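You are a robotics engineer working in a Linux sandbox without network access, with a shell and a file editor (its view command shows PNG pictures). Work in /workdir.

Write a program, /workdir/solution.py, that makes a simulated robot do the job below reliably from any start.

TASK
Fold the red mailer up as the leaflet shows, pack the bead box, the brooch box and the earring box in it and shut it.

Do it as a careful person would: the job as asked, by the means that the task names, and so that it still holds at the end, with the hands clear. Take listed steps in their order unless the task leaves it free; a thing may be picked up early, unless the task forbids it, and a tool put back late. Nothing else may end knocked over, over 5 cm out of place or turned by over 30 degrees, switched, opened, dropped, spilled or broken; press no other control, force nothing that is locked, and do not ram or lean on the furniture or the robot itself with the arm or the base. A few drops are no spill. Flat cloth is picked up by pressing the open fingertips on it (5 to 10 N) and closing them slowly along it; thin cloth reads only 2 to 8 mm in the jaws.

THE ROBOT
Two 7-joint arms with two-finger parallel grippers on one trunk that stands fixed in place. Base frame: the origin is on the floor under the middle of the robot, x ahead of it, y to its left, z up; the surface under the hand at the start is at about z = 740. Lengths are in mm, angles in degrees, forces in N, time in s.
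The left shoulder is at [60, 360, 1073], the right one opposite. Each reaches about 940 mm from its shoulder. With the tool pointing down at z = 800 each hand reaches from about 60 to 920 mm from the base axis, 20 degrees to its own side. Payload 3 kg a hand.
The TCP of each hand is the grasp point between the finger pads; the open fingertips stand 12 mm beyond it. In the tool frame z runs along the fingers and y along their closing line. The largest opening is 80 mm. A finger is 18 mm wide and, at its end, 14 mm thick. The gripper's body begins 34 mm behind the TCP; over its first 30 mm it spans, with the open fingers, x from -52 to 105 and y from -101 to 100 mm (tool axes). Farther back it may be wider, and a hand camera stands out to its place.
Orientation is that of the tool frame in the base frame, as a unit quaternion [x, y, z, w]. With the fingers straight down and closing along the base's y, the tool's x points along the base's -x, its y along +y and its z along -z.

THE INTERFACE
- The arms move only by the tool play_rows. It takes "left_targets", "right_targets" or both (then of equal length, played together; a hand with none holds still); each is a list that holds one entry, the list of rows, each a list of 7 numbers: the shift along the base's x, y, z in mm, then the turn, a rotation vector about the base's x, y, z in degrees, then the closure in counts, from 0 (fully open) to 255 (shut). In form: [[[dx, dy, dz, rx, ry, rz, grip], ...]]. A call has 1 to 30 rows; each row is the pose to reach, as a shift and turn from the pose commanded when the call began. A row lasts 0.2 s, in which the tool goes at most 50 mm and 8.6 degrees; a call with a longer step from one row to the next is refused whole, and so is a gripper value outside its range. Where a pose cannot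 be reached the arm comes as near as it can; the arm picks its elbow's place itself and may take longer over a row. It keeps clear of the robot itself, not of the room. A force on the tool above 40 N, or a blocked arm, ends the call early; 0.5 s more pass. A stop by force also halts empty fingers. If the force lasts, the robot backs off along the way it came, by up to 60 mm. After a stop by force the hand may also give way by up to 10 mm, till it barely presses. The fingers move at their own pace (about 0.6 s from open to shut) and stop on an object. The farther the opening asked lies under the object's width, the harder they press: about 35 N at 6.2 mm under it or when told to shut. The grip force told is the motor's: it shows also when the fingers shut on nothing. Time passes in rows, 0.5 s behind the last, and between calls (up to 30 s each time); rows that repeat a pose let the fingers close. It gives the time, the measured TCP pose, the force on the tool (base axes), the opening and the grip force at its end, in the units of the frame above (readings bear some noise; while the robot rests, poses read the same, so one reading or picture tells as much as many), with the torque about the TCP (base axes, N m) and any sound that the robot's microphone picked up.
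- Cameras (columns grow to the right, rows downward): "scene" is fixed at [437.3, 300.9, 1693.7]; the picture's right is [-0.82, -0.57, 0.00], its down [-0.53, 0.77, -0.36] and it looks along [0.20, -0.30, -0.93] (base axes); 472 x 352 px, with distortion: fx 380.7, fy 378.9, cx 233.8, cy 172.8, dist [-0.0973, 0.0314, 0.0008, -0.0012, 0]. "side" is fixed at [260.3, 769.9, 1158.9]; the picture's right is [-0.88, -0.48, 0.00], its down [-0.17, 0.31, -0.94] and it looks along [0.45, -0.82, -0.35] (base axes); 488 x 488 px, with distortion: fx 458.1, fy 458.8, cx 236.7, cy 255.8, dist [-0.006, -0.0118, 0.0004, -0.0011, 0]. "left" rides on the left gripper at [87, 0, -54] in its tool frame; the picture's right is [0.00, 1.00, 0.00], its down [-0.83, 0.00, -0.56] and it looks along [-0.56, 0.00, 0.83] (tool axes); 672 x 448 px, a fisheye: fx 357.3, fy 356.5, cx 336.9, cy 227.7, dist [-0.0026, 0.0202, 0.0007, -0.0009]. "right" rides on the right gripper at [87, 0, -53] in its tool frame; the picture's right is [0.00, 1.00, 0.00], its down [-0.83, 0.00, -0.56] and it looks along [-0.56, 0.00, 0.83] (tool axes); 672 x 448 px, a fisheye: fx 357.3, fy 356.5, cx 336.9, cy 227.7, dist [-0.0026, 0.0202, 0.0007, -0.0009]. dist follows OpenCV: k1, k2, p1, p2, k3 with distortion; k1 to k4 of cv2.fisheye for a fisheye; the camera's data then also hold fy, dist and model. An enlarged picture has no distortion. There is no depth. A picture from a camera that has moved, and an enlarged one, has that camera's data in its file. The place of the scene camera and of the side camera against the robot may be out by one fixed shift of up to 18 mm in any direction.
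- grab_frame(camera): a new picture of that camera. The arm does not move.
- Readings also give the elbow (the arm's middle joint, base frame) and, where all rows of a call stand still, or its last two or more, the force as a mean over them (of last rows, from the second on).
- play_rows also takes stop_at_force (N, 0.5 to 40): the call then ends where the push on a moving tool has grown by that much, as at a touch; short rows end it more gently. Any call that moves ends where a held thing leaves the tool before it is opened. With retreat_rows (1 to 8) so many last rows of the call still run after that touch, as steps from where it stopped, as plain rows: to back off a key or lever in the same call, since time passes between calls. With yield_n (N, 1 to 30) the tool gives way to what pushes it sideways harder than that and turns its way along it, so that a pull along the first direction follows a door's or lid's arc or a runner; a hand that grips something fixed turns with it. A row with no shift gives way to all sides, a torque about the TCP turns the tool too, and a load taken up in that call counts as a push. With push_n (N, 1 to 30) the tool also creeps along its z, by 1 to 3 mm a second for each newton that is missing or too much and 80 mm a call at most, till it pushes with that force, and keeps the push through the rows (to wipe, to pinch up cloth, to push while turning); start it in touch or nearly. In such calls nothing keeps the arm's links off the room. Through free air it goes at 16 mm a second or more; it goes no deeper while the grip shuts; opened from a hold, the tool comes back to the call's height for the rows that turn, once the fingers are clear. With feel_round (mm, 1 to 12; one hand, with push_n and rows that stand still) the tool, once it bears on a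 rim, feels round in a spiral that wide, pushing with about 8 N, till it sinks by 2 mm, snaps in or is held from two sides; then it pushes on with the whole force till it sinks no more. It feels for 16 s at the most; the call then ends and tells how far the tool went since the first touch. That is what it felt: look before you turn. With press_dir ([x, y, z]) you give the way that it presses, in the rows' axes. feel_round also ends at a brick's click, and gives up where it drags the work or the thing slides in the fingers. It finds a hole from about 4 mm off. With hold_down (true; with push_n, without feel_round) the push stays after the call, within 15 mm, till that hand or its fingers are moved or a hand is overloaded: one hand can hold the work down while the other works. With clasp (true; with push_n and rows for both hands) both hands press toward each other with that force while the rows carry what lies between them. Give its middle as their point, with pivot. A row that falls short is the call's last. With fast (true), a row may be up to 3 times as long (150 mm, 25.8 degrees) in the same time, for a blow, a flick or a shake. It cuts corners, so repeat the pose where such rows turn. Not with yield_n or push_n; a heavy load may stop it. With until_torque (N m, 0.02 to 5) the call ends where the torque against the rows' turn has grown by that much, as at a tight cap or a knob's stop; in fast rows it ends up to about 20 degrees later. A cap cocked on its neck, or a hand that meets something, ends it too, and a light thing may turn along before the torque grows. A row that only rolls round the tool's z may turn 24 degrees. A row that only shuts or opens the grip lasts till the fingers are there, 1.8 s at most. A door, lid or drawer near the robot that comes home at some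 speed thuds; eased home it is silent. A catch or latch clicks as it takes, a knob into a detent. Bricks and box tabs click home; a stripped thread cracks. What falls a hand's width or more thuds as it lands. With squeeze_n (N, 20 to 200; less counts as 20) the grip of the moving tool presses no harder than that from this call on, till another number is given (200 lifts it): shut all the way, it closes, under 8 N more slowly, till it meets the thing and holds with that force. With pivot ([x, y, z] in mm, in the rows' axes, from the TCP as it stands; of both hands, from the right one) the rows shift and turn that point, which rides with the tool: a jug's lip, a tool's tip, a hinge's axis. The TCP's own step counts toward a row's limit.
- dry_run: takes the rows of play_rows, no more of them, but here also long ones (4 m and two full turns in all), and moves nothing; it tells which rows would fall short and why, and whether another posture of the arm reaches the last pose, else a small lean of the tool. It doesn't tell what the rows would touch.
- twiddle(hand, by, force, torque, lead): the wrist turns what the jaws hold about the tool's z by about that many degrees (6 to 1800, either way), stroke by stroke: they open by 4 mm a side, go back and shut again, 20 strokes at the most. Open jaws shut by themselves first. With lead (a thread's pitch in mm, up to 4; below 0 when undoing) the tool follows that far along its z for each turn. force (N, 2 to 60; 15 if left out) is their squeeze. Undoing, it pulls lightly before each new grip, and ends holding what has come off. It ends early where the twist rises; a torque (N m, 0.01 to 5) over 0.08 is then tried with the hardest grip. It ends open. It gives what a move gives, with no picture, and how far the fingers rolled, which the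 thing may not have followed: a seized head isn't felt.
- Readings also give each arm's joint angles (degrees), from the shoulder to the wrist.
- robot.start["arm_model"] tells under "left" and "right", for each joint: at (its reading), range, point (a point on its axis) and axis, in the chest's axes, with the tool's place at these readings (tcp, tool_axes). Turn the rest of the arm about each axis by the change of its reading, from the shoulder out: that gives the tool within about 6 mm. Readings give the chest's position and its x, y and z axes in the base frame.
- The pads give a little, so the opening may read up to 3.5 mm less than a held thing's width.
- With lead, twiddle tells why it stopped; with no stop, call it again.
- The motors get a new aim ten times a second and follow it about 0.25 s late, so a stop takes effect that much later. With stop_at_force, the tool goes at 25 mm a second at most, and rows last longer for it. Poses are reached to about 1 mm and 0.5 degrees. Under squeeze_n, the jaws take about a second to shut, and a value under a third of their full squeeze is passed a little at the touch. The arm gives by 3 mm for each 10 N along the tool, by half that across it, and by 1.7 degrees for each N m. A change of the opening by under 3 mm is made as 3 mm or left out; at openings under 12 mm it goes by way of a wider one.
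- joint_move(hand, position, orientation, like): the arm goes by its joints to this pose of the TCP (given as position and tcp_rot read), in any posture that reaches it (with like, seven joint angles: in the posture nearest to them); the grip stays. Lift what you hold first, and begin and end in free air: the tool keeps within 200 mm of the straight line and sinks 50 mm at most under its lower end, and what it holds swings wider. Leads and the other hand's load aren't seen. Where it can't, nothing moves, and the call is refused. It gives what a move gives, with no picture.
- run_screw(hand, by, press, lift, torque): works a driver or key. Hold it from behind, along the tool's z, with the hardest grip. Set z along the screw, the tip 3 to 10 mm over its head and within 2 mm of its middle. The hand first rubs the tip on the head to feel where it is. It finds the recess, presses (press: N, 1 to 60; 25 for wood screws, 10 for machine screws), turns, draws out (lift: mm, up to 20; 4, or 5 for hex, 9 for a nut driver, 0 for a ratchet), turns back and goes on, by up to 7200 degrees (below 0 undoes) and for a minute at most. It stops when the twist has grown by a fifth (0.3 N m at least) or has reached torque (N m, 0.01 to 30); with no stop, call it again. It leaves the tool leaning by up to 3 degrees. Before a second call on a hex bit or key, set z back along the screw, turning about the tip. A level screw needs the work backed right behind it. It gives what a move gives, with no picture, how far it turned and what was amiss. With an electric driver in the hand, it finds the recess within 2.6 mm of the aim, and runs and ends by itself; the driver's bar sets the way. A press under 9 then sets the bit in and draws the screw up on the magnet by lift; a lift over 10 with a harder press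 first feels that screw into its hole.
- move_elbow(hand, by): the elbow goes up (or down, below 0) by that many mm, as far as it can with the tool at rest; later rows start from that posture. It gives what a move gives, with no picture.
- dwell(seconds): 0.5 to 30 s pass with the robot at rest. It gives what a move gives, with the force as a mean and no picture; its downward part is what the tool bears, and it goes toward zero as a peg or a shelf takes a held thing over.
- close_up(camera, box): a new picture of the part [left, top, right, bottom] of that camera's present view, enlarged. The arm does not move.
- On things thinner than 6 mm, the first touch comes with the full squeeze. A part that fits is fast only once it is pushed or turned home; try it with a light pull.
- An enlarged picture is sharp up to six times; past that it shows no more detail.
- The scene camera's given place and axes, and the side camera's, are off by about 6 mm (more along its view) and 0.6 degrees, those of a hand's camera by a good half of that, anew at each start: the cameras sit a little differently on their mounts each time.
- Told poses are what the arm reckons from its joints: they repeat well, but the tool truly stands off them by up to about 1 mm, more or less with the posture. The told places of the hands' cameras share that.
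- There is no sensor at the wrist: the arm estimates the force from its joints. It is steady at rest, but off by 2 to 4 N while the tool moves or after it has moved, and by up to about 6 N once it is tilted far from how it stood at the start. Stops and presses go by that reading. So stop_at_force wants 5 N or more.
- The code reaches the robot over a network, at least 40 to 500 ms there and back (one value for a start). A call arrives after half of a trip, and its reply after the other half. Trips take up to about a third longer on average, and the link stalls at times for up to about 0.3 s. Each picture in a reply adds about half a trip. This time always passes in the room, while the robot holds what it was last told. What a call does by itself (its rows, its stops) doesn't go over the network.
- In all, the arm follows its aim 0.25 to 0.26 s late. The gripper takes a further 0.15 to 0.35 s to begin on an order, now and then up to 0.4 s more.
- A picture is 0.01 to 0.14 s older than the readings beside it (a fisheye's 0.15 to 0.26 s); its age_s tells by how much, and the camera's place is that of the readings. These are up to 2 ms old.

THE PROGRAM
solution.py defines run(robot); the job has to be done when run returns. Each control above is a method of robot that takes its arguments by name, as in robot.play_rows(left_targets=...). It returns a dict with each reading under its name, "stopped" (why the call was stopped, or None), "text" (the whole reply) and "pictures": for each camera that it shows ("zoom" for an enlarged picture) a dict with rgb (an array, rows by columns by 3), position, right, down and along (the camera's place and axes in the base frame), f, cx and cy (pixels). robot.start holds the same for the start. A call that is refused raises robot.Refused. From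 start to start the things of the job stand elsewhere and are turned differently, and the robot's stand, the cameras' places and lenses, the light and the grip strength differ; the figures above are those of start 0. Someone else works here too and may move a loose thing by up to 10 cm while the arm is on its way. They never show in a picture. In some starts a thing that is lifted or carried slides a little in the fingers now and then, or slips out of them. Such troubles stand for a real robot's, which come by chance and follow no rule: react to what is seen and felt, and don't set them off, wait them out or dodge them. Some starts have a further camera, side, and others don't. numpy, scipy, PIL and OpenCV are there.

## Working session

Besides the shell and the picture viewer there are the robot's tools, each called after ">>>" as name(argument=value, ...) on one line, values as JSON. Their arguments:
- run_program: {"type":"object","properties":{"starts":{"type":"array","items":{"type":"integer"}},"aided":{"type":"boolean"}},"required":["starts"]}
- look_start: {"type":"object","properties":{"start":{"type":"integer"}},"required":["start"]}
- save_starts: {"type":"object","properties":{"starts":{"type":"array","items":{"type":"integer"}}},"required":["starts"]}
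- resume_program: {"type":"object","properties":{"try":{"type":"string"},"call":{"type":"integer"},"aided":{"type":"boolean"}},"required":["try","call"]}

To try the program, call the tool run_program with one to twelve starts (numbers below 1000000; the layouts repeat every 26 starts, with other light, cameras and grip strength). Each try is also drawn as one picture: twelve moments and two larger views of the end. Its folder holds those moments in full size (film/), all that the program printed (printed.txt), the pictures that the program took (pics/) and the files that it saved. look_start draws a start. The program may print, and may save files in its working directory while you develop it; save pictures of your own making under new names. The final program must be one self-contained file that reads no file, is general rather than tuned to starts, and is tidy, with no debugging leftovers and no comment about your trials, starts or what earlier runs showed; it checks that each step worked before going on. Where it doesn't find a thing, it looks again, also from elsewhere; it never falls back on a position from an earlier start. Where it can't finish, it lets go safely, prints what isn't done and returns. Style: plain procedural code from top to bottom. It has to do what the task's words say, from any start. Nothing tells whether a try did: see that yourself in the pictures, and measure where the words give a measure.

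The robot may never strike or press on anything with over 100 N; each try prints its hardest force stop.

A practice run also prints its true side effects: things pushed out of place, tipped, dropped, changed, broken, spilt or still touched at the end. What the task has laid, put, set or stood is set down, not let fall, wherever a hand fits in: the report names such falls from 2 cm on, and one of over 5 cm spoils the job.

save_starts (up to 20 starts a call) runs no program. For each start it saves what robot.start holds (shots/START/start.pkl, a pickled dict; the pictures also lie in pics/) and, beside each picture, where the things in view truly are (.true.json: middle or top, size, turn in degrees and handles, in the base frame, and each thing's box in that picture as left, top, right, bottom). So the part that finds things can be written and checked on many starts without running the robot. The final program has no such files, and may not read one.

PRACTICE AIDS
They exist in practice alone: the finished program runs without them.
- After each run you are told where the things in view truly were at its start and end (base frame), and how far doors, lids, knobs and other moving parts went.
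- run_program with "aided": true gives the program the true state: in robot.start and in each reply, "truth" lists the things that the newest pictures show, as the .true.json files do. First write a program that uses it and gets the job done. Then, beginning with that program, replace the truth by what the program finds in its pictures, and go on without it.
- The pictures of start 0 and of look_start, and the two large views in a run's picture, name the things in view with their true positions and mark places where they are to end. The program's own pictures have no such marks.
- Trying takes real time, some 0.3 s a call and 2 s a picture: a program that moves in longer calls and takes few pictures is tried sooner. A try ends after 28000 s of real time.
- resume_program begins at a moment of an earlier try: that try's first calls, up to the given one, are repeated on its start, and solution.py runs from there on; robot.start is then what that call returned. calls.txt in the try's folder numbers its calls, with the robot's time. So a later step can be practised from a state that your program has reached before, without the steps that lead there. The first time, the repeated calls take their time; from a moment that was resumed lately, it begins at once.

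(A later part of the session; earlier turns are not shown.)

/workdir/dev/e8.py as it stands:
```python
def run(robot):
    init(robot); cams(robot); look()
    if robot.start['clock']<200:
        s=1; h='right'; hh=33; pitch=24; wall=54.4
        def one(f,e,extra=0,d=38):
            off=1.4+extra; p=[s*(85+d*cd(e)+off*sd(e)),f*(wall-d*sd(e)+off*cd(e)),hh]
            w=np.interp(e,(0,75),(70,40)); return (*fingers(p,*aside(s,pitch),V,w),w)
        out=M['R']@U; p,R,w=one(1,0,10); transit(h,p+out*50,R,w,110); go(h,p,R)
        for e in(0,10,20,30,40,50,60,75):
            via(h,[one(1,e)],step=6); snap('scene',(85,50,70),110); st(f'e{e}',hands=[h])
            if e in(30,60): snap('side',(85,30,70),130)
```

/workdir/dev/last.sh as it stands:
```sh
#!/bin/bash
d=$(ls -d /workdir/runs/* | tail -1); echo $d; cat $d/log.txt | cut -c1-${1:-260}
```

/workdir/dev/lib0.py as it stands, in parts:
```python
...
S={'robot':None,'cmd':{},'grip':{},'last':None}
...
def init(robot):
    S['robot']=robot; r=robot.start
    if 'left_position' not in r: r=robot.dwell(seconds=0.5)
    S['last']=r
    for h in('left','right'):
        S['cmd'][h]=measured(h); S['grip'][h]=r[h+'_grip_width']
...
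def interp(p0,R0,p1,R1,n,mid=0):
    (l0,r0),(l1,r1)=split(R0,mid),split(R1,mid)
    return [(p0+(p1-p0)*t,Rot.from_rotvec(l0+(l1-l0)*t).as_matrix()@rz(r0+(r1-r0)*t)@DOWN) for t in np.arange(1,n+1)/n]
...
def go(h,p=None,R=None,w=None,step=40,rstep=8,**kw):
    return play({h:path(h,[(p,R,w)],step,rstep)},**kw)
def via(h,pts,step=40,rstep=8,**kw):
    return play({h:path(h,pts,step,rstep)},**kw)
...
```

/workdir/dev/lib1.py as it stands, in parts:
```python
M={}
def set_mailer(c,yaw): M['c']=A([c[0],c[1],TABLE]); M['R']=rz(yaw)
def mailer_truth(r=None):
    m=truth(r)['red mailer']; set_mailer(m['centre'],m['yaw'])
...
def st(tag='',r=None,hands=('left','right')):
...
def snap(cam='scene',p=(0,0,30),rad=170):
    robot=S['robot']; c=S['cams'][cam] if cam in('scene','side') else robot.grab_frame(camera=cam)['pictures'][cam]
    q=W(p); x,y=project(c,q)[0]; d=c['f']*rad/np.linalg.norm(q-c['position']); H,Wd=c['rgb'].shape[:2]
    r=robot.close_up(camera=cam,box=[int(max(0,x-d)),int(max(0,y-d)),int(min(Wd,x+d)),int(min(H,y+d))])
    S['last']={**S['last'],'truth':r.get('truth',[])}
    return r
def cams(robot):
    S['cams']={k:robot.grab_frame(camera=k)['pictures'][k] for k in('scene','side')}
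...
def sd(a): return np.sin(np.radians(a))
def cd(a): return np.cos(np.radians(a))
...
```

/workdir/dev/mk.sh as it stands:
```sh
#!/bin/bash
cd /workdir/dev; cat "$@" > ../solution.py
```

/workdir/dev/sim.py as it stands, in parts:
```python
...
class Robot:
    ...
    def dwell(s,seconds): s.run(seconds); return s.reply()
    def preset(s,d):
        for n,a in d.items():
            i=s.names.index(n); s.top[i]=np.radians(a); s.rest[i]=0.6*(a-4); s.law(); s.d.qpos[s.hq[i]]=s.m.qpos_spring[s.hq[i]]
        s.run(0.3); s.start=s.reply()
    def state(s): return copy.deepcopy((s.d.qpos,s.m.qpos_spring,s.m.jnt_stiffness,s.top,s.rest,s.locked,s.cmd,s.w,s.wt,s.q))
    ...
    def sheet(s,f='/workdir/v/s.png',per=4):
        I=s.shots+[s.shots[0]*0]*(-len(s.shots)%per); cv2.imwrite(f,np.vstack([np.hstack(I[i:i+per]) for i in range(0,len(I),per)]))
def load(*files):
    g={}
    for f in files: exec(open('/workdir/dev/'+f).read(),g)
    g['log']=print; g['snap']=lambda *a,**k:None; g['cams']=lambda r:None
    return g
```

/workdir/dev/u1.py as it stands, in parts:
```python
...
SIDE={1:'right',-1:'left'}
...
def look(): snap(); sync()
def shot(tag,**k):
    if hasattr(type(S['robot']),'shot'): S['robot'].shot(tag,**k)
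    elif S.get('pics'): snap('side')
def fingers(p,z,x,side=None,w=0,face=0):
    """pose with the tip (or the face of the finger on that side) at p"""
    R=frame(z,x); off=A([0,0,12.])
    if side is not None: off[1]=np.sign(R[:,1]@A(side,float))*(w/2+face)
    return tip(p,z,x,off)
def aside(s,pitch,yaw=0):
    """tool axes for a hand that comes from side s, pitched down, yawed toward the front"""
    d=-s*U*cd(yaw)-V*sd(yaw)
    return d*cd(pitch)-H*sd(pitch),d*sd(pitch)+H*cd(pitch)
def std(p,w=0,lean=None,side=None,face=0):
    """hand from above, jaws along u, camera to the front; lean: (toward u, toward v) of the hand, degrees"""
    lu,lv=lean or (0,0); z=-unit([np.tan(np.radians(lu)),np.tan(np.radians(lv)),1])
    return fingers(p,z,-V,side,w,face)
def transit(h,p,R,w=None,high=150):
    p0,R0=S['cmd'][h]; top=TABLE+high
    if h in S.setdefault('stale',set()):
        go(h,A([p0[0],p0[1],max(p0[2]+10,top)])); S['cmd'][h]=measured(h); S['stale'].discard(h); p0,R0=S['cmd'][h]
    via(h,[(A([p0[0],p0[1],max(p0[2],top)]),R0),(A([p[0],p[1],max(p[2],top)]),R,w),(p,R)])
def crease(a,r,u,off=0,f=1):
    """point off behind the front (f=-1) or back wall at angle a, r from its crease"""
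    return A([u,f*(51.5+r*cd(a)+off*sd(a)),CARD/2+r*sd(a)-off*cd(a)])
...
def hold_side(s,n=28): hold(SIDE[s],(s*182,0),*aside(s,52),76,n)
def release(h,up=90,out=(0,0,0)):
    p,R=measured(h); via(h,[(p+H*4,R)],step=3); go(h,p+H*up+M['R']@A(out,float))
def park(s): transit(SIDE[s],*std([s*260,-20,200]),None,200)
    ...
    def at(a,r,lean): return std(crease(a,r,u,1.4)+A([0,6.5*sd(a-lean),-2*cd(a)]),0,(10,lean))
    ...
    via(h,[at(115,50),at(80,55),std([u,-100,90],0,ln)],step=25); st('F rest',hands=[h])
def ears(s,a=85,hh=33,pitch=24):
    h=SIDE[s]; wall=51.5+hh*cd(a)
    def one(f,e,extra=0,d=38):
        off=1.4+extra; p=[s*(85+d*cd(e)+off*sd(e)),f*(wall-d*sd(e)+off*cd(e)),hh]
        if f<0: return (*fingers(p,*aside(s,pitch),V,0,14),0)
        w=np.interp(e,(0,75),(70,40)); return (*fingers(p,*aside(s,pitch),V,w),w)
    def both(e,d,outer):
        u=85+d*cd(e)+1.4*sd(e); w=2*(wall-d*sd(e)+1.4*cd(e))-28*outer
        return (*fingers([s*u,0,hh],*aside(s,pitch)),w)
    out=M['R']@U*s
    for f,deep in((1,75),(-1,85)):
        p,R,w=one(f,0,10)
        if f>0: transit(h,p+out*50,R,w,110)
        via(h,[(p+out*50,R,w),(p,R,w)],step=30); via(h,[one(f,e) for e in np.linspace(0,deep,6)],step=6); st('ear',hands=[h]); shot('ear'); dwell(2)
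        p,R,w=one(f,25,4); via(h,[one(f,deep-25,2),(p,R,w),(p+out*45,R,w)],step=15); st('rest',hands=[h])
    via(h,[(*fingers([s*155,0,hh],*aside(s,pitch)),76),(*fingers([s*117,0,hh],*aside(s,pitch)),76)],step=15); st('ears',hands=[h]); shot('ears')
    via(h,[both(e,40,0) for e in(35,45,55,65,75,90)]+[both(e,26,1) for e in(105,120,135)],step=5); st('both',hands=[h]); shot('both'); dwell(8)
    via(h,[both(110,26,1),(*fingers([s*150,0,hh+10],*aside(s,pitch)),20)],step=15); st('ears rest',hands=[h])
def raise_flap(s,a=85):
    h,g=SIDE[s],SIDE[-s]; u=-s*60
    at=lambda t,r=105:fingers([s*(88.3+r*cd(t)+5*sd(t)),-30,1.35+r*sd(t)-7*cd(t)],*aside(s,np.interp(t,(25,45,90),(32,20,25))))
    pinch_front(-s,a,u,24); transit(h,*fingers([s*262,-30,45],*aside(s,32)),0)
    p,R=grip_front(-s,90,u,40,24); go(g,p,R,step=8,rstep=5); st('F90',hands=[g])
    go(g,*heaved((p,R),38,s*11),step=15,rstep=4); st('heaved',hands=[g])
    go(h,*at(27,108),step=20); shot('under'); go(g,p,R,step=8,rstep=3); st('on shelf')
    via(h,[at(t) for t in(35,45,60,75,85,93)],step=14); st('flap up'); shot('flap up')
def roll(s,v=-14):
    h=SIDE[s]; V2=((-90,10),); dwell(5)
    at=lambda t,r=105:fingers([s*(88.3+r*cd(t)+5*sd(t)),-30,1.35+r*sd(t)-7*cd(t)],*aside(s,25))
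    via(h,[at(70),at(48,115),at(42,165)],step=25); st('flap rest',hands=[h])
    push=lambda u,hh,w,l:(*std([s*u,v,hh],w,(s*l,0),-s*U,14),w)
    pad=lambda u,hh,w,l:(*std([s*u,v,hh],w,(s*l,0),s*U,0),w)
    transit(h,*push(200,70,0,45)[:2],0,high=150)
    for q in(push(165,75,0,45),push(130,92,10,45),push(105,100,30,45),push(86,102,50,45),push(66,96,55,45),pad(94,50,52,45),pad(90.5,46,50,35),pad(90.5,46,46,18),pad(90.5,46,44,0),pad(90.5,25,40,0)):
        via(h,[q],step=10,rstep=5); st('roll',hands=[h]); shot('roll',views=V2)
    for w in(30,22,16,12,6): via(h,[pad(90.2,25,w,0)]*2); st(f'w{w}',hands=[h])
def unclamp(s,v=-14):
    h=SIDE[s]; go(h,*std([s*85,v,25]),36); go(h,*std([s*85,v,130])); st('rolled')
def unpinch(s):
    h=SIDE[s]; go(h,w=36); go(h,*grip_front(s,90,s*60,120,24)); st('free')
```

>>> resume_program(try="020_start9", call=73, aided=true)

```text
start 9: the program crashed; ended at 159 s after 2 calls; force stops 0; side effects: order box left inner is still touched; picture: runs/021_start9/film.png
truly, at the start (base frame, mm): red mailer middle [593.0, -130.0, 741.0], turned -87.0 degrees; bead box middle [564.0, 173.0, 754.0], turned 173.0 degrees; red mailer inside top [597.0, -130.0, 743.0], turned -87.0 degrees; brooch box middle [580.0, 250.0, 754.0], turned 168.0 degrees; earring box middle [596.0, 326.0, 754.0], turned 164.0 degrees; red mailer right back ear middle [680.0, -234.0, 741.0], turned to 0.0 degrees (shut 90.0, open 0.0); red mailer right outer wall middle [599.0, -250.0, 741.0], turned to -0.0 degrees (shut 90.0, open 0.0); red mailer back wall middle [677.0, -126.0, 741.0], turned to -0.0 degrees (shut 90.0, open 0.0); red mailer right wall top middle [601.0, -285.0, 741.0], turned to -0.0 degrees (shut 90.0, open 0.0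); red mailer right inner wall middle [603.0, -319.0, 741.0], turned to -0.0 degrees (shut 90.0, open 0.0); red mailer right lid wing middle [762.0, -222.0, 741.0], turned to 0.0 degrees (shut 90.0, open 0.0); red mailer right front ear middle [517.0, -242.0, 741.0], turned to -0.0 degrees (shut 90.0, open 0.0); red mailer lid middle [758.0, -122.0, 741.0], turned to -0.0 degrees (shut 90.0, open 0.0); red mailer front wall middle [511.0, -134.0, 741.0], turned to 0.0 degrees (shut 90.0, open 0.0); red mailer left back ear middle [670.0, -19.0, 741.0], turned to 0.0 degrees (shut 90.0, open 0.0); red mailer left outer wall middle [588.0, -10.0, 741.0], turned to -0.0 degrees (shut 90.0, open 0.0)
truly, at the end (base frame, mm): red mailer middle [590.0, -171.0, 742.0], turned -92.0 degrees; bead box middle [564.0, 173.0, 754.0], turned 173.0 degrees; red mailer inside top [594.0, -171.0, 743.0], turned -92.0 degrees; brooch box middle [580.0, 250.0, 754.0], turned 168.0 degrees; earring box middle [596.0, 326.0, 754.0], turned 164.0 degrees; red mailer left inner wall middle [595.0, 18.0, 741.0], turned to 0.7 degrees (shut 90.0, open 0.0); red mailer left wall top middle [594.0, -16.0, 741.0], turned to -0.7 degrees (shut 90.0, open 0.0); red mailer left outer wall middle [593.0, -51.0, 742.0], turned to -0.0 degrees (shut 90.0, open 0.0); red mailer front wall middle [535.0, -169.0, 772.0], turned to 83.4 degrees (shut 90.0, open 0.0); red mailer left back ear middle [648.0, -65.0, 771.0], turned to -0.9 degrees (shut 90.0, open 0.0); red mailer left front ear middle [537.0, -62.0, 771.0], turned to -0.6 degrees (shut 90.0, open 0.0); red mailer right front ear middle [532.0, -277.0, 771.0], turned to -0.6 degrees (shut 90.0, open 0.0); red mailer left lid wing middle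 [655.0, -72.0, 854.0], turned to 0.2 degrees (shut 90.0, open 0.0); red mailer right outer wall middle [586.0, -291.0, 742.0], turned to 0.1 degrees (shut 90.0, open 0.0); red mailer lid middle [652.0, -172.0, 854.0], turned to 1.4 degrees (shut 90.0, open 0.0); red mailer back wall middle [645.0, -172.0, 773.0], turned to 83.8 degrees (shut 90.0, open 0.0)
truly, parts that move: red mailer right back ear turns from 90 (shut) to 0 (open) degrees: 0 at the start, -14.3 to 0.2 on the way, -0.9 at the end; red mailer right outer wall turns from 90 (shut) to 0 (open) degrees: -0 at the start, -0 to 0.3 on the way, 0.1 at the end; red mailer back wall turns from 90 (shut) to 0 (open) degrees: -0 at the start, -0 to 143 on the way, 83.8 at the end; red mailer right wall top turns from 90 (shut) to 0 (open) degrees: -0 at the start, -0.2 to -0 on the way, -0.2 at the end; red mailer right inner wall turns from 90 (shut) to 0 (open) degrees: -0 at the start, -0 to -0 on the way, -0 at the end; red mailer right lid wing turns from 90 (shut) to 0 (open) degrees: 0 at the start, 0 to 0.5 on the way, 0.5 at the end; red mailer right front ear turns from 90 (shut) to 0 (open) degrees: -0 at the start, -8.5 to -0 on the way, -0.6 at the end; red mailer lid turns from 90 (shut) to 0 (open) degrees: -0 at the start, -0 to 7 on the way, 1.4 at the end
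Traceback (most recent call last):
  File "solution.py", line 282, in run
    init(robot); cams(robot); look()
                              ~~~~^^
  File "solution.py", line 148, in look
    def look(): snap(); sync()
                ~~~~^^
  File "solution.py", line 114, in snap
    q=W(p); x,y=project(c,q)[0]; d=c['f']*rad/np.linalg.norm(q-c['position']); H,Wd=c['rgb'].shape[:2]
  File "solution.py", line 94, in W
    def W(p): return M['c']+M['R']@A(p,float)
                     ~^^^^^
KeyError: 'c'
```

```bash
cd /workdir/dev; sed -i 's/init(robot); cams(robot); look()/init(robot); cams(robot); set_mailer((590,-171),-92); look()/' e8.py; ./mk.sh lib0.py lib1.py u1.py e8.py
```

```text
(no output)
```

>>> resume_program(try="020_start9", call=73, aided=true)

```text
start 9: the program ran to its end; ended at 178 s after 23 calls; force stops 0; side effects: order box right back ear is still touched; order box left inner is still touched; picture: runs/022_start9/film.png
truly, at the start (base frame, mm): red mailer middle [593.0, -130.0, 741.0], turned -87.0 degrees; bead box middle [564.0, 173.0, 754.0], turned 173.0 degrees; red mailer inside top [597.0, -130.0, 743.0], turned -87.0 degrees; brooch box middle [580.0, 250.0, 754.0], turned 168.0 degrees; earring box middle [596.0, 326.0, 754.0], turned 164.0 degrees; red mailer right back ear middle [680.0, -234.0, 741.0], turned to 0.0 degrees (shut 90.0, open 0.0); red mailer right outer wall middle [599.0, -250.0, 741.0], turned to -0.0 degrees (shut 90.0, open 0.0); red mailer back wall middle [677.0, -126.0, 741.0], turned to -0.0 degrees (shut 90.0, open 0.0); red mailer right wall top middle [601.0, -285.0, 741.0], turned to -0.0 degrees (shut 90.0, open 0.0); red mailer right inner wall middle [603.0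, -319.0, 741.0], turned to -0.0 degrees (shut 90.0, open 0.0); red mailer right lid wing middle [762.0, -222.0, 741.0], turned to 0.0 degrees (shut 90.0, open 0.0); red mailer right front ear middle [517.0, -242.0, 741.0], turned to -0.0 degrees (shut 90.0, open 0.0); red mailer lid middle [758.0, -122.0, 741.0], turned to -0.0 degrees (shut 90.0, open 0.0); red mailer front wall middle [511.0, -134.0, 741.0], turned to 0.0 degrees (shut 90.0, open 0.0); red mailer left back ear middle [670.0, -19.0, 741.0], turned to 0.0 degrees (shut 90.0, open 0.0); red mailer left outer wall middle [588.0, -10.0, 741.0], turned to -0.0 degrees (shut 90.0, open 0.0)
truly, at the end (base frame, mm): red mailer middle [584.0, -169.0, 746.0], turned -93.0 degrees; bead box middle [564.0, 173.0, 754.0], turned 173.0 degrees; red mailer inside top [588.0, -170.0, 747.0], turned -93.0 degrees; brooch box middle [580.0, 250.0, 754.0], turned 168.0 degrees; earring box middle [596.0, 326.0, 754.0], turned 164.0 degrees; red mailer left inner wall middle [594.0, 19.0, 741.0], turned to 0.6 degrees (shut 90.0, open 0.0); red mailer right back ear middle [609.0, -273.0, 776.0], turned to 35.6 degrees (shut 90.0, open 0.0); red mailer right outer wall middle [578.0, -289.0, 746.0], turned to -10.0 degrees (shut 90.0, open 0.0); red mailer left wall top middle [593.0, -15.0, 741.0], turned to -0.5 degrees (shut 90.0, open 0.0); red mailer right wall top middle [576.0, -323.0, 742.0], turned to 5.1 degrees (shut 90.0, open 0.0); red mailer right front ear middle [523.0, -272.0, 780.0], turned to -0.6 degrees (shut 90.0, open 0.0); red mailer left outer wall middle [591.0, -50.0, 742.0], turned to 2.5 degrees (shut 90.0, open 0.0); red mailer right inner wall middle [574.0, -357.0, 741.0], turned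 to 2.3 degrees (shut 90.0, open 0.0); red mailer right lid wing middle [598.0, -265.0, 858.0], turned to 0.5 degrees (shut 90.0, open 0.0); red mailer left back ear middle [634.0, -63.0, 770.0], turned to -1.1 degrees (shut 90.0, open 0.0); red mailer left front ear middle [535.0, -58.0, 770.0], turned to -0.6 degrees (shut 90.0, open 0.0)
truly, parts that move: red mailer right back ear turns from 90 (shut) to 0 (open) degrees: 0 at the start, -0.9 to 35.6 on the way, 35.6 at the end; red mailer right outer wall turns from 90 (shut) to 0 (open) degrees: -0 at the start, -10 to 0.1 on the way, -10 at the end; red mailer back wall turns from 90 (shut) to 0 (open) degrees: -0 at the start, -0 to 83.8 on the way, 83.8 at the end; red mailer right wall top turns from 90 (shut) to 0 (open) degrees: -0 at the start, -0.1 to 5.1 on the way, 5.1 at the end; red mailer right inner wall turns from 90 (shut) to 0 (open) degrees: -0 at the start, -0.1 to 2.3 on the way, 2.3 at the end; red mailer right lid wing turns from 90 (shut) to 0 (open) degrees: 0 at the start, 0 to 0.5 on the way, 0.5 at the end; red mailer right front ear turns from 90 (shut) to 0 (open) degrees: -0 at the start, -0.6 to -0 on the way, -0.6 at the end; red mailer lid turns from 90 (shut) to 0 (open) degrees: -0 at the start, -0 to 1.4 on the way, 1.4 at the end
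```

```bash
cd /workdir/dev; ./last.sh 220; ls ../runs/022*/pics
```

```text
/workdir/runs/022_start9
e0 t166 r:122,20,32 F1,3,1 w70  M0,-1,2 y-92 
e10 t168 r:122,16,33 F2,4,1 w66  M0,-1,2 y-92 Rbe=8
e20 t170 r:121,11,33 F2,4,-0 w62  M0,-1,2 y-92 Rbe=11
e30 t171 r:118,8,33 F3,4,-1 w58  M0,-1,2 y-92 Rbe=18
e40 t173 r:116,5,33 F5,5,-0 w55  M0,-1,3 y-92 Rbe=24
e50 t175 r:113,2,34 F8,6,0 w50  M0,-3,4 y-92 Rbe=29 Ro=-6
e60 t176 r:110,1,34 F11,6,1 w47  M-1,-3,5 y-92 Rbe=33 Ro=-8 Rt=4
e75 t178 r:106,1,35 F19,8,3 w41  M-1,-6,6 y-93 Rbe=36 Ro=-10 Rt=5
097_zoom.json
097_zoom.png
098_scene.json
098_scene.png
099_side.json
099_side.png
100_zoom.json
100_zoom.png
104_zoom.json
104_zoom.png
107_zoom.json
107_zoom.png
109_zoom.json
109_zoom.png
111_zoom.json
111_zoom.png
112_zoom.json
112_zoom.png
114_zoom.json
114_zoom.png
116_zoom.json
116_zoom.png
119_zoom.json
119_zoom.png
120_zoom.json
120_zoom.png
122_zoom.json
122_zoom.png
```

```bash
cd /workdir/runs/022_start9/pics; python3 -c "
import cv2,numpy as np
I=[cv2.resize(cv2.imread(f'{n}_zoom.png'),(480,480)) for n in (104,109,111,112,119,120)]
cv2.imwrite('/workdir/v/a.png',np.vstack([np.hstack(I[:3]),np.hstack(I[3:])]))"
```

```text
(no output)
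```

View /workdir/v/a.png

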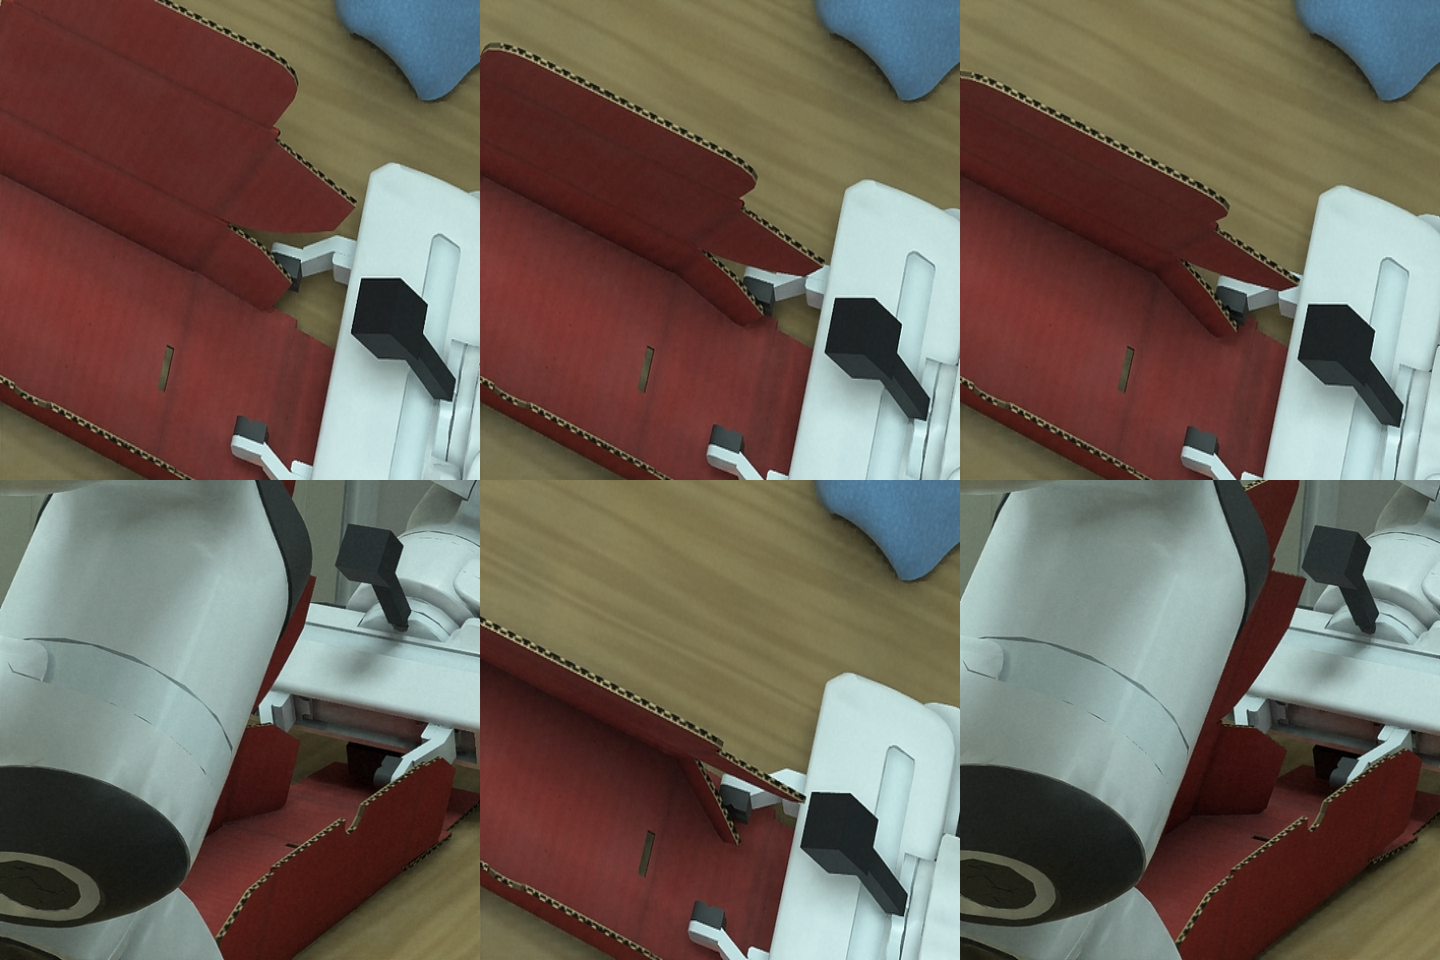

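```bash
cd /workdir/dev; python3 - <<'E'
s=open('u1.py').read()
i=s.index('def ears('); j=s.index('def raise_flap')
s=s[:i]+'''def ears(s,a=85,hh=30,pitch=24,low=14):
    h=SIDE[s]; wall=51.5+hh*cd(a)
    def one(f,e,extra=0,d=45):
        off=1.4+extra; p=[s*(85+d*cd(e)+off*sd(e)),f*(52.5-d*sd(e)+off*cd(e)),low]
        if f<0: return (*fingers(p,*aside(s,40),V,0,14),0)
        w=np.interp(e,(0,75),(70,30)); return (*fingers(p,*aside(s,40),V,w),w)
    def both(e,d,outer):
        u=85+d*cd(e)+1.4*sd(e); w=2*(wall-d*sd(e)+1.4*cd(e))-28*outer
        return (*fingers([s*u,0,hh],*aside(s,pitch)),w)
    out=M['R']@U*s
    for f,deep in((1,72),(-1,78)):
        p,R,w=one(f,0,10)
        if f>0: transit(h,p+out*50,R,w,110)
        via(h,[(p+out*50,R,w),(p,R,w)],step=30); via(h,[one(f,e) for e in np.linspace(0,deep,6)],step=6); st('ear',hands=[h]); shot('ear'); dwell(2)
        p,R,w=one(f,25,4); via(h,[one(f,deep-25,2),(p,R,w),(p+out*45,R,w)],step=15); st('rest',hands=[h])
    via(h,[(*fingers([s*155,0,hh],*aside(s,pitch)),76),(*fingers([s*117,0,hh],*aside(s,pitch)),76)],step=15); st('ears',hands=[h]); shot('ears')
    via(h,[both(e,40,0) for e in(35,45,55,65,75,90)]+[both(e,26,1) for e in(105,120,135)],step=5); st('both',hands=[h]); shot('both'); dwell(8)
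    via(h,[both(110,26,1),(*fingers([s*150,0,hh+10],*aside(s,pitch)),20)],step=15); st('ears rest',hands=[h])
def nudge(s,deep=96):
    h=SIDE[s]; at=lambda a,r=198:std(crease(a,r,s*45,1.4)+V*9,0,(s*25,0))
    transit(h,*at(62,205),0,260); via(h,[at(a) for a in(70,80,90,deep)],step=14); st('nudged',hands=[h]); shot('nudge')
    via(h,[at(80),at(78,245)],step=14); st('B up',hands=[h])
'''+s[j:]
s=s.replace("""st('flap rest',hands=[h])
""","""st('flap rest',hands=[h])
    if s>0: nudge(s); p,R=S['cmd'][h]; go(h,*std([s*200,v,260],0,(s*25,0)))
""")
s=s.replace("""    for w in(30,22,16,12,6): via(h,[pad(90.2,25,w,0)]*2); st(f'w{w}',hands=[h])
""","""    for w,hh in((30,25),(22,25),(16,25),(16,22),(16,19),(16,17),(12,17),(6,17)): via(h,[pad(90.2,hh,w,0)]*2); snap('side'); st(f'w{w}',hands=[h])
""")
open('u1.py','w').write(s)
E
cat > e8.py <<'E'
def run(robot):
    init(robot); cams(robot); set_mailer((590,-171),-92); look(); S['stale']={'left'}
    ears(1); snap('side'); release('left'); look()
    hold_side(1); look(); ears(-1); snap('side'); release('right'); park(1); look(); st('ears done')
    raise_flap(1); roll(1); snap('side'); unclamp(1); park(1); unpinch(-1); park(-1); look(); st('end')
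E
cat > l8.py <<'E'
import sim,time,pickle,re,sys
g=sim.load('lib0.py','lib1.py','u1.py'); globals().update(g)
r=sim.Robot((590,-171),-92,ik=True); r.preset({'front wall':143,'back wall':143})
init(r); mailer_truth(); look(); hold_side(-1); look(); ears(1); release('left'); look()
hold_side(1); look(); ears(-1); release('right'); park(1); look(); st('ears done'); pickle.dump((r.state(),S['cmd'],S['grip']),open('A.pkl','wb'))
raise_flap(1); roll(1); unclamp(1); park(1); unpinch(-1); park(-1); look(); st('end'); r.sheet(per=6)
E
time python3 l8.py | cut -c1-200
```

```text
hold t7 l:-182,0,7 F1,0,26 w76  M-0,-0,1 y-92 F=83 B=83
ear t16 r:101,-6,14 F2,-0,1 w32  M-0,-1,1 y-92 F=83 B=90 Rbe=76
rest t20 r:173,10,14 F0,-0,0 w57  M-0,-1,1 y-92 F=83 B=83 Rbe=39
ear t25 r:96,-23,14 F2,-2,-0 w-0  M-0,1,2 y-92 F=91 B=83 Rfe=82 Rbe=39
rest t29 r:173,-52,14 F0,-0,0 w-0  M-0,1,1 y-92 F=83 B=83 Rfe=42 Rbe=39
ears t31 r:117,0,30 F-0,-0,-0 w76  M-0,1,1 y-92 F=83 B=83 Rfe=42 Rbe=39
both t35 r:70,-0,31 F8,0,1 w41  M-1,1,2 y-92 F=85 B=85 Rfe=136 Rbe=131
ears rest t45 r:150,-0,40 F0,-0,0 w20  M-1,1,1 y-92 F=83 B=83 Rfe=77 Rbe=75
hold t52 r:182,0,7 F-1,0,26 w76  M0,-0,1 y-92 F=83 B=83 Rfe=77 Rbe=74
ear t58 l:-101,-6,14 F-2,-0,1 w32  M0,-1,1 y-91 F=83 B=90 Lbe=76 Rfe=77 Rbe=75
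rest t62 l:-173,10,14 F-0,-0,0 w57  M0,-1,1 y-91 F=83 B=83 Lbe=39 Rfe=77 Rbe=74
ear t67 l:-96,-23,14 F-2,-2,-0 w-0  M0,1,2 y-92 F=91 B=83 Lfe=82 Lbe=39 Rfe=77 Rbe=74
rest t71 l:-173,-52,14 F-0,-0,0 w-0  M0,1,1 y-92 F=83 B=83 Lfe=42 Lbe=39 Rfe=77 Rbe=74
ears t73 l:-117,0,30 F0,0,-0 w76  M0,1,1 y-92 F=83 B=83 Lfe=42 Lbe=39 Rfe=77 Rbe=74
both t77 l:-70,-0,31 F-8,0,1 w41  M1,1,2 y-92 F=85 B=85 Lfe=136 Lbe=131 Rfe=77 Rbe=74
ears rest t86 l:-150,0,40 F-0,0,0 w20  M1,1,1 y-92 F=83 B=83 Lfe=77 Lbe=75 Rfe=77 Rbe=74
ears done t93 l:-151,-2,40 F-0,0,-0 w20 r:259,-20,200 F-0,0,0 w76  M0,0,1 y-92 F=83 B=83 Lfe=77 Lbe=75 Rfe=77 Rbe=74
pinched t102 l:-60,-55,41 F0,-0,0 w3  M-0,-0,1 y-92 F=85 B=83 Lfe=77 Lbe=75 Rfe=77 Rbe=74
F90 t108 l:-60,-52,41 F-0,-0,0 w3  M-0,-0,1 y-92 F=90 B=83 Lfe=77 Lbe=75 Rfe=77 Rbe=74
heaved t109 l:-67,-52,67 F0,-0,-0 w3  M-0,-0,34 y-92 F=85 B=82 Lfe=77 Lbe=74 Rfe=77 Rbe=75
on shelf t111 l:-60,-52,43 F-1,-0,6 w3 r:187,-30,44 F1,0,-1 w-0  M3,0,8 y-92 F=90 B=83 Lfe=77 Lbe=74 Lo=5 Rfe=77 Rbe=75 Ro=15 Rt=6 Ri=6
flap up t114 l:-61,-51,43 F-3,2,5 w3 r:88,-30,106 F2,-0,-1 w-0  M3,0,9 y-92 F=90 B=79 Lfe=77 Lbe=74 Lo=5 Rfe=89 Rbe=89 Ro=88
flap rest t121 r:214,-30,107 F0,-0,0 w0  M3,-0,7 y-92 F=90 B=82 Lfe=77 Lbe=74 Rfe=85 Rbe=78 Ro=47
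  ! 128.7 hit {'lid/left body': 11.0, 'left lid wing/left body': 0.3}
nudged t129 r:46,42,200 F4,8,6 w0  M3,-4,5 y-94 F=90 B=87 lid=6 tuck=14 Lfe=77 Lbe=75 Rfe=86 Rbe=83 Ro=46
B up t131 r:45,113,241 F0,0,0 w0  M1,-0,3 y-92 F=90 B=82 tuck=4 Lfe=77 Lbe=75 Rfe=85 Rbe=78 Ro=47
roll t136 r:175,-14,65 F0,-0,-0 w-0  M-0,-0,2 y-92 F=89 B=81 tuck=4 Lfe=77 Lbe=75 Rfe=85 Rbe=78 Ro=48
roll t137 r:144,-14,79 F1,0,0 w10  M-0,-0,2 y-92 F=89 B=79 tuck=4 Lfe=77 Lbe=75 Rfe=87 Rbe=82 Ro=65
roll t138 r:126,-14,80 F1,0,0 w30  M-0,-0,2 y-92 F=90 B=79 tuck=4 Lfe=77 Lbe=75 Rfe=88 Rbe=86 Ro=79
roll t139 r:114,-14,75 F1,0,0 w50  M-0,-0,2 y-92 F=90 B=79 tuck=4 Lfe=77 Lbe=75 Rfe=89 Rbe=89 Ro=90
roll t140 r:97,-14,67 F5,1,2 w55  M-1,0,2 y-92 F=90 B=79 tuck=4 Lfe=77 Lbe=75 Rfe=90 Rbe=90 Ro=91 Rt=22 Ri=13
roll t141 r:77,-14,69 F6,0,2 w52  M-1,1,3 y-91 F=90 B=79 tuck=4 Lfe=77 Lbe=75 Rfe=90 Rbe=91 Ro=91 Rt=45 Ri=11
roll t142 r:71,-14,62 F4,-0,3 w50  M-2,1,2 y-91 F=90 B=79 tuck=4 Lfe=77 Lbe=75 Rfe=90 Rbe=92 Ro=91 Rt=64 Ri=11
roll t143 r:70,-14,55 F4,-0,6 w46  M-2,1,1 y-92 F=90 B=80 tuck=4 Lfe=77 Lbe=75 Rfe=90 Rbe=92 Ro=91 Rt=81 Ri=16
  ! 144.3 hands near 12 ('blk', 'body')
roll t144 r:69,-14,48 F1,-0,6 w44  M-2,1,2 y-91 F=90 B=81 tuck=4 Lfe=77 Lbe=75 Rfe=90 Rbe=92 Ro=90 Rt=84 Ri=35
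  ! 145.4 hands near 11 ('blk', 'body')
roll t145 r:70,-14,26 F-1,-0,4 w40  M-1,1,2 y-92 F=90 B=81 tuck=4 Lfe=77 Lbe=75 Rfe=89 Rbe=89 Ro=89 Rt=86 Ri=58
  ! 146.3 hands near 14 ('blk', 'body')
w30 t146 r:75,-14,26 F-1,-1,2 w31  M-1,1,2 y-92 F=90 B=81 tuck=4 Lfe=77 Lbe=75 Rfe=89 Rbe=89 Ro=89 Rt=84 Ri=69
  ! 147.2 hands near 18 ('blk', 'body')
w22 t147 r:79,-14,26 F-0,-1,2 w23  M-1,1,2 y-92 F=90 B=82 tuck=4 Lfe=77 Lbe=75 Rfe=89 Rbe=89 Ro=88 Rt=84 Ri=79
  ! 148.1 hands near 20 ('blk', 'body')
w16 t148 r:82,-14,25 F-1,-1,1 w17  M-1,1,2 y-92 F=90 B=82 tuck=4 Lfe=77 Lbe=75 Rfe=89 Rbe=89 Ro=89 Rt=84 Ri=87
  ! 149.0 hands near 20 ('blk', 'body')
w16 t149 r:82,-14,23 F-1,-0,4 w16  M-1,1,2 y-92 F=90 B=82 tuck=4 Lfe=77 Lbe=75 Rfe=89 Rbe=89 Ro=89 Rt=86 Ri=86
  ! 149.9 hands near 20 ('blk', 'body') hit {'right wall top/right body': 1.3}
w16 t150 r:82,-14,20 F-2,-0,4 w16  M-1,1,2 y-92 F=90 B=82 tuck=4 Lfe=77 Lbe=75 Rfe=89 Rbe=89 Ro=89 Rt=86 Ri=86
  ! 150.8 hands near 20 ('blk', 'body') hit {'right wall top/right body': 3.9}
w16 t151 r:82,-14,20 F-2,-0,9 w16  M-1,1,2 y-92 F=90 B=82 tuck=4 Lfe=77 Lbe=75 Rfe=89 Rbe=89 Ro=89 Rt=89 Ri=83
  ! 151.7 click right hands near 22 ('blk', 'body') hit {'right wall top/right body': 5.3}
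w12 t152 r:84,-14,20 F-2,-0,9 w12  M-1,1,2 y-92 F=90 B=82 tuck=4 Lfe=77 Lbe=75 Rfe=89 Rbe=89 Ro=89 Rt=90 Ri=90
  ! 152.6 hands near 24 ('blk', 'body') hit {'right wall top/right body': 3.0}
w6 t153 r:86,-14,20 F-9,-1,9 w9  M-0,1,2 y-92 F=90 B=83 tuck=4 Lfe=77 Lbe=75 Rfe=89 Rbe=89 Ro=89 Rt=91 Ri=90
  ! 153.3 hands near 23 ('blk', 'body')
  ! 154.4 hands near 21 ('blk', 'body')
rolled t154 l:-60,-51,41 F-0,-0,-0 w3 r:85,-14,130 F-0,-0,0 w36  M-1,0,2 y-92 F=90 B=83 tuck=4 Lfe=77 Lbe=75 Rfe=89 Rbe=89 Ro=89 Rt=90 Ri=90
free t158 l:-60,-52,121 F-0,0,0 w36 r:260,-20,200 F-0,0,-0 w36  M-1,0,1 y-92 F=86 B=83 tuck=4 Lfe=77 Lbe=75 Rfe=89 Rbe=89 Ro=89 Rt=90 Ri=90
end t162 l:-259,-20,200 F-0,-0,0 w36 r:261,-20,200 F0,-0,-0 w36  M0,0,1 y-92 F=86 B=84 tuck=4 Lfe=77 Lbe=75 Rfe=89 Rbe=89 Ro=90 Rt=90 Ri=90
real	0m37.969s
user	0m37.665s
sys	0m0.392s
```

```bash
cd /workdir/dev; sed -i 's/def nudge(s,deep=96)/def nudge(s,deep=89)/; s/for a in(70,80,90,deep)/for a in(70,80,deep)/' u1.py; ./mk.sh lib0.py lib1.py u1.py e8.py
```

```text
(no output)
```

>>> resume_program(try="020_start9", call=73, aided=true)

```text
start 9: the program ran to its end; ended at 349 s after 95 calls; force stops 0; side effects: none; picture: runs/023_start9/film.png
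truly, at the start (base frame, mm): red mailer middle [593.0, -130.0, 741.0], turned -87.0 degrees; bead box middle [564.0, 173.0, 754.0], turned 173.0 degrees; red mailer inside top [597.0, -130.0, 743.0], turned -87.0 degrees; brooch box middle [580.0, 250.0, 754.0], turned 168.0 degrees; earring box middle [596.0, 326.0, 754.0], turned 164.0 degrees; red mailer right back ear middle [680.0, -234.0, 741.0], turned to 0.0 degrees (shut 90.0, open 0.0); red mailer right outer wall middle [599.0, -250.0, 741.0], turned to -0.0 degrees (shut 90.0, open 0.0); red mailer back wall middle [677.0, -126.0, 741.0], turned to -0.0 degrees (shut 90.0, open 0.0); red mailer right wall top middle [601.0, -285.0, 741.0], turned to -0.0 degrees (shut 90.0, open 0.0); red mailer right inner wall middle [603.0, -319.0, 741.0], turned to -0.0 degrees (shut 90.0, open 0.0); red mailer right lid wing middle [762.0, -222.0, 741.0], turned to 0.0 degrees (shut 90.0, open 0.0); red mailer right front ear middle [517.0, -242.0, 741.0], turned to -0.0 degrees (shut 90.0, open 0.0); red mailer lid middle [758.0, -122.0, 741.0], turned to -0.0 degrees (shut 90.0, open 0.0); red mailer front wall middle [511.0, -134.0, 741.0], turned to 0.0 degrees (shut 90.0, open 0.0); red mailer left back ear middle [670.0, -19.0, 741.0], turned to 0.0 degrees (shut 90.0, open 0.0); red mailer left outer wall middle [588.0, -10.0, 741.0], turned to -0.0 degrees (shut 90.0, open 0.0)
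truly, at the end (base frame, mm): red mailer middle [590.0, -171.0, 741.0], turned -92.0 degrees; bead box middle [564.0, 173.0, 754.0], turned 173.0 degrees; red mailer inside top [594.0, -172.0, 743.0], turned -92.0 degrees; brooch box middle [580.0, 250.0, 754.0], turned 168.0 degrees; earring box middle [596.0, 326.0, 754.0], turned 164.0 degrees; red mailer right lid wing middle [651.0, -274.0, 854.0], turned to 0.4 degrees (shut 90.0, open 0.0); red mailer left lid wing middle [659.0, -74.0, 854.0], turned to 0.1 degrees (shut 90.0, open 0.0); red mailer left inner wall middle [597.0, 17.0, 742.0], turned to 0.5 degrees (shut 90.0, open 0.0); red mailer right inner wall middle [583.0, -360.0, 742.0], turned to 0.4 degrees (shut 90.0, open 0.0); red mailer right wall top middle [585.0, -326.0, 742.0], turned to -0.4 degrees (shut 90.0, open 0.0); red mailer left wall top middle [596.0, -17.0, 742.0], turned to -0.0 degrees (shut 90.0, open 0.0); red mailer right front ear middle [555.0, -259.0, 774.0], turned to 79.7 degrees (shut 90.0, open 0.0); red mailer left front ear middle [561.0, -81.0, 774.0], turned to 78.9 degrees (shut 90.0, open 0.0); red mailer right back ear middle [620.0, -261.0, 774.0], turned to 80.8 degrees (shut 90.0, open 0.0); red mailer left back ear middle [627.0, -82.0, 774.0], turned to 76.1 degrees (shut 90.0, open 0.0); red mailer right outer wall middle [586.0, -291.0, 742.0], turned to 0.4 degrees (shut 90.0, open 0.0)
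truly, parts that move: red mailer right back ear turns from 90 (shut) to 0 (open) degrees: 0 at the start, -0.9 to 137.2 on the way, 80.8 at the end; red mailer right outer wall turns from 90 (shut) to 0 (open) degrees: -0 at the start, -0.9 to 0.5 on the way, 0.4 at the end; red mailer back wall turns from 90 (shut) to 0 (open) degrees: -0 at the start, -0 to 88.9 on the way, 83 at the end; red mailer right wall top turns from 90 (shut) to 0 (open) degrees: -0 at the start, -0.6 to -0 on the way, -0.4 at the end; red mailer right inner wall turns from 90 (shut) to 0 (open) degrees: -0 at the start, -0.1 to 0.7 on the way, 0.4 at the end; red mailer right lid wing turns from 90 (shut) to 0 (open) degrees: 0 at the start, 0 to 0.5 on the way, 0.4 at the end; red mailer right front ear turns from 90 (shut) to 0 (open) degrees: -0 at the start, -0.6 to 135 on the way, 79.7 at the end; red mailer lid turns from 90 (shut) to 0 (open) degrees: -0 at the start, -0 to 1.4 on the way, 0.5 at the end
```

```bash
cd /workdir/dev; ./last.sh 200
```

```text
/workdir/runs/023_start9
ear t168 r:100,-6,13 F3,0,-1 w31  M0,-2,2 y-92 Rbe=80
rest t173 r:173,9,14 F-1,1,-1 w57  M0,-2,2 y-92 Rbe=43
ear t179 r:95,-23,14 F4,2,-0 w0  M0,-1,2 y-92 F=90 Rfe=86 Rbe=43
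rest t184 r:172,-53,14 F-2,1,1 w0  M0,-1,2 y-92 Rfe=47 Rbe=43
ears t186 r:116,-1,30 F1,2,1 w76  M0,-1,2 y-92 Rfe=47 Rbe=43
both t190 r:68,-0,30 F3,1,-0 w42  M0,-1,3 y-92 F=79 B=80 Rfe=133 Rbe=137
ears rest t201 r:149,-1,40 F1,3,0 w19  M0,-1,2 y-92 Rfe=80 Rbe=81
hold t210 r:181,0,8 F3,-9,28 w76  M0,0,2 y-92 Rfe=80 Rbe=81
ear t221 l:-101,-6,13 F-3,-1,-2 w32  M-1,-0,2 y-92 Lbe=81 Rfe=80 Rbe=81
rest t225 l:-172,9,13 F-1,-0,-2 w57  M-1,-0,2 y-92 Lbe=44 Rfe=80 Rbe=81
ear t231 l:-96,-24,13 F-3,-2,-2 w0  M-1,2,2 y-92 F=89 Lfe=87 Lbe=44 Rfe=80 Rbe=81
rest t236 l:-173,-54,13 F-2,-1,-2 w0  M-1,2,2 y-92 Lfe=47 Lbe=44 Rfe=80 Rbe=81
ears t238 l:-117,-0,29 F-2,-2,-2 w76  M-1,2,2 y-92 Lfe=47 Lbe=44 Rfe=80 Rbe=81
both t243 l:-67,-1,30 F-4,0,-1 w39  M-1,2,1 y-92 F=72 B=76 Lfe=136 Lbe=130 Rfe=80 Rbe=81
ears rest t254 l:-150,-0,39 F-1,-2,-3 w20  M-1,2,2 y-92 Lfe=79 Lbe=76 Rfe=80 Rbe=81
ears done t262 l:-149,-2,39 F-1,-1,-3 w20 r:259,-21,199 F-3,2,0 w76  M-0,0,1 y-92 F=71 B=74 Lfe=79 Lbe=76
pinched t273 l:-60,-55,41 F0,-0,2 w3  M-1,-2,2 y-92 F=85 B=74 Lfe=79 Lbe=76 Rfe=80 Rbe=81
F90 t279 l:-60,-52,41 F-1,-2,3 w3  M-1,-1,2 y-92 F=90 B=74 Lfe=79 Lbe=76 Rfe=80
heaved t280 l:-66,-51,66 F-0,-0,-3 w3  M-6,-2,12 y-92 F=81 B=74 Lfe=79 Lbe=76 Rfe=80
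on shelf t284 l:-60,-50,48 F-8,-3,15 w3 r:186,-31,44 F1,0,1 w0  M1,0,2 y-92 F=90 B=74 Lfe=79 Lbe=76 Rfe=80 Rbe=81
flap up t287 l:-60,-50,48 F-6,-2,15 w3 r:87,-30,107 F2,2,0 w0  M1,0,2 y-92 F=90 B=74 Lfe=79 Lbe=76 Rfe=80 Rbe=81
flap rest t294 r:214,-31,107 F-1,2,-1 w0  M1,0,2 y-92 F=90 B=74 Lfe=79 Lbe=76
nudged t302 r:45,65,199 F-2,0,1 w0  M1,0,2 y-92 F=90 B=89 Lfe=79 Lbe=76
B up t304 r:45,113,241 F-1,0,-0 w0  M1,0,2 y-92 F=90 B=84 Lfe=79 Lbe=76
roll t310 r:174,-15,65 F2,2,-1 w0  M2,0,2 y-92 F=90 Lfe=79 Lbe=76 Rfe=80 Rbe=81
roll t311 r:142,-14,78 F1,1,-1 w10  M2,0,2 y-92 F=90 Lfe=79 Lbe=76 Rfe=80 Rbe=81
roll t313 r:125,-15,79 F1,1,1 w30  M2,0,2 y-92 F=90 Lfe=79 Lbe=76 Rfe=80 Rbe=81
roll t314 r:112,-15,74 F1,1,1 w50  M2,0,2 y-92 F=90 Lfe=79 Lbe=76 Rfe=80 Rbe=81
roll t316 r:95,-14,67 F1,-1,1 w55  M2,0,2 y-92 F=90 Lfe=79 Lbe=76 Rfe=80 Rbe=81
roll t317 r:74,-15,68 F1,1,1 w52  M2,0,2 y-92 F=90 B=84 Lfe=79 Lbe=76 Rfe=84 Rbe=81
roll t319 r:69,-14,61 F-0,0,1 w49  M2,0,2 y-92 F=90 B=84 Lfe=79 Lbe=76 Rfe=89 Rbe=81
roll t320 r:68,-14,53 F0,1,0 w46  M2,0,2 y-92 F=90 B=84 Lfe=79 Lbe=76 Rfe=88 Rbe=81
roll t322 r:68,-14,46 F-1,1,0 w43  M2,0,2 y-92 F=90 B=84 Lfe=79 Lbe=76 Rfe=88 Rbe=81
roll t324 r:70,-14,25 F-2,1,2 w40  M2,0,2 y-92 F=90 B=84 Lfe=79 Lbe=76 Rfe=88 Rbe=81
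w30 t326 r:74,-15,24 F-2,-0,0 w30  M2,0,2 y-92 F=90 B=84 Lfe=79 Lbe=76 Rfe=88 Rbe=81
w22 t327 r:78,-14,25 F-2,-1,0 w22  M2,0,2 y-92 F=90 B=84 Lfe=79 Lbe=76 Rfe=88 Rbe=81
w16 t329 r:81,-14,25 F-3,-0,0 w16  M2,0,2 y-92 F=90 B=84 Lfe=79 Lbe=76 Rfe=89 Rbe=81
w16 t330 r:81,-15,22 F-2,0,2 w16  M2,0,2 y-92 F=90 B=84 Lfe=79 Lbe=76 Rfe=88 Rbe=81
w16 t331 r:82,-15,19 F-1,-0,2 w16  M2,0,2 y-92 F=90 B=84 Lfe=79 Lbe=76 Rfe=88 Rbe=81
w16 t333 r:81,-14,17 F-1,-0,2 w16  M2,0,2 y-92 F=90 B=84 Lfe=79 Lbe=76 Rfe=88 Rbe=81
w12 t335 r:83,-15,17 F-2,-0,1 w12  M2,0,2 y-92 F=90 B=84 Lfe=79 Lbe=76 Rfe=88 Rbe=81
w6 t336 r:87,-14,17 F-3,-0,0 w7  M2,0,2 y-92 F=90 B=84 Lfe=79 Lbe=76 Rfe=88 Rbe=81
rolled t339 l:-59,-50,47 F-2,-1,12 w3 r:84,-15,130 F-2,1,-2 w37  M2,0,2 y-92 F=90 B=84 Lfe=79 Lbe=76 Rfe=80 Rbe=81
free t345 l:-60,-52,121 F-0,-0,-2 w36 r:259,-20,199 F-1,1,-1 w37  M1,0,1 y-92 F=84 B=83 Lfe=79 Lbe=76 Rfe=80
end t349 l:-262,-20,199 F1,0,-1 w36 r:257,-22,200 F-1,1,-1 w37  M-0,-0,1 y-92 Lfe=79 Lbe=76 Rfe=80 Rbe=81
```

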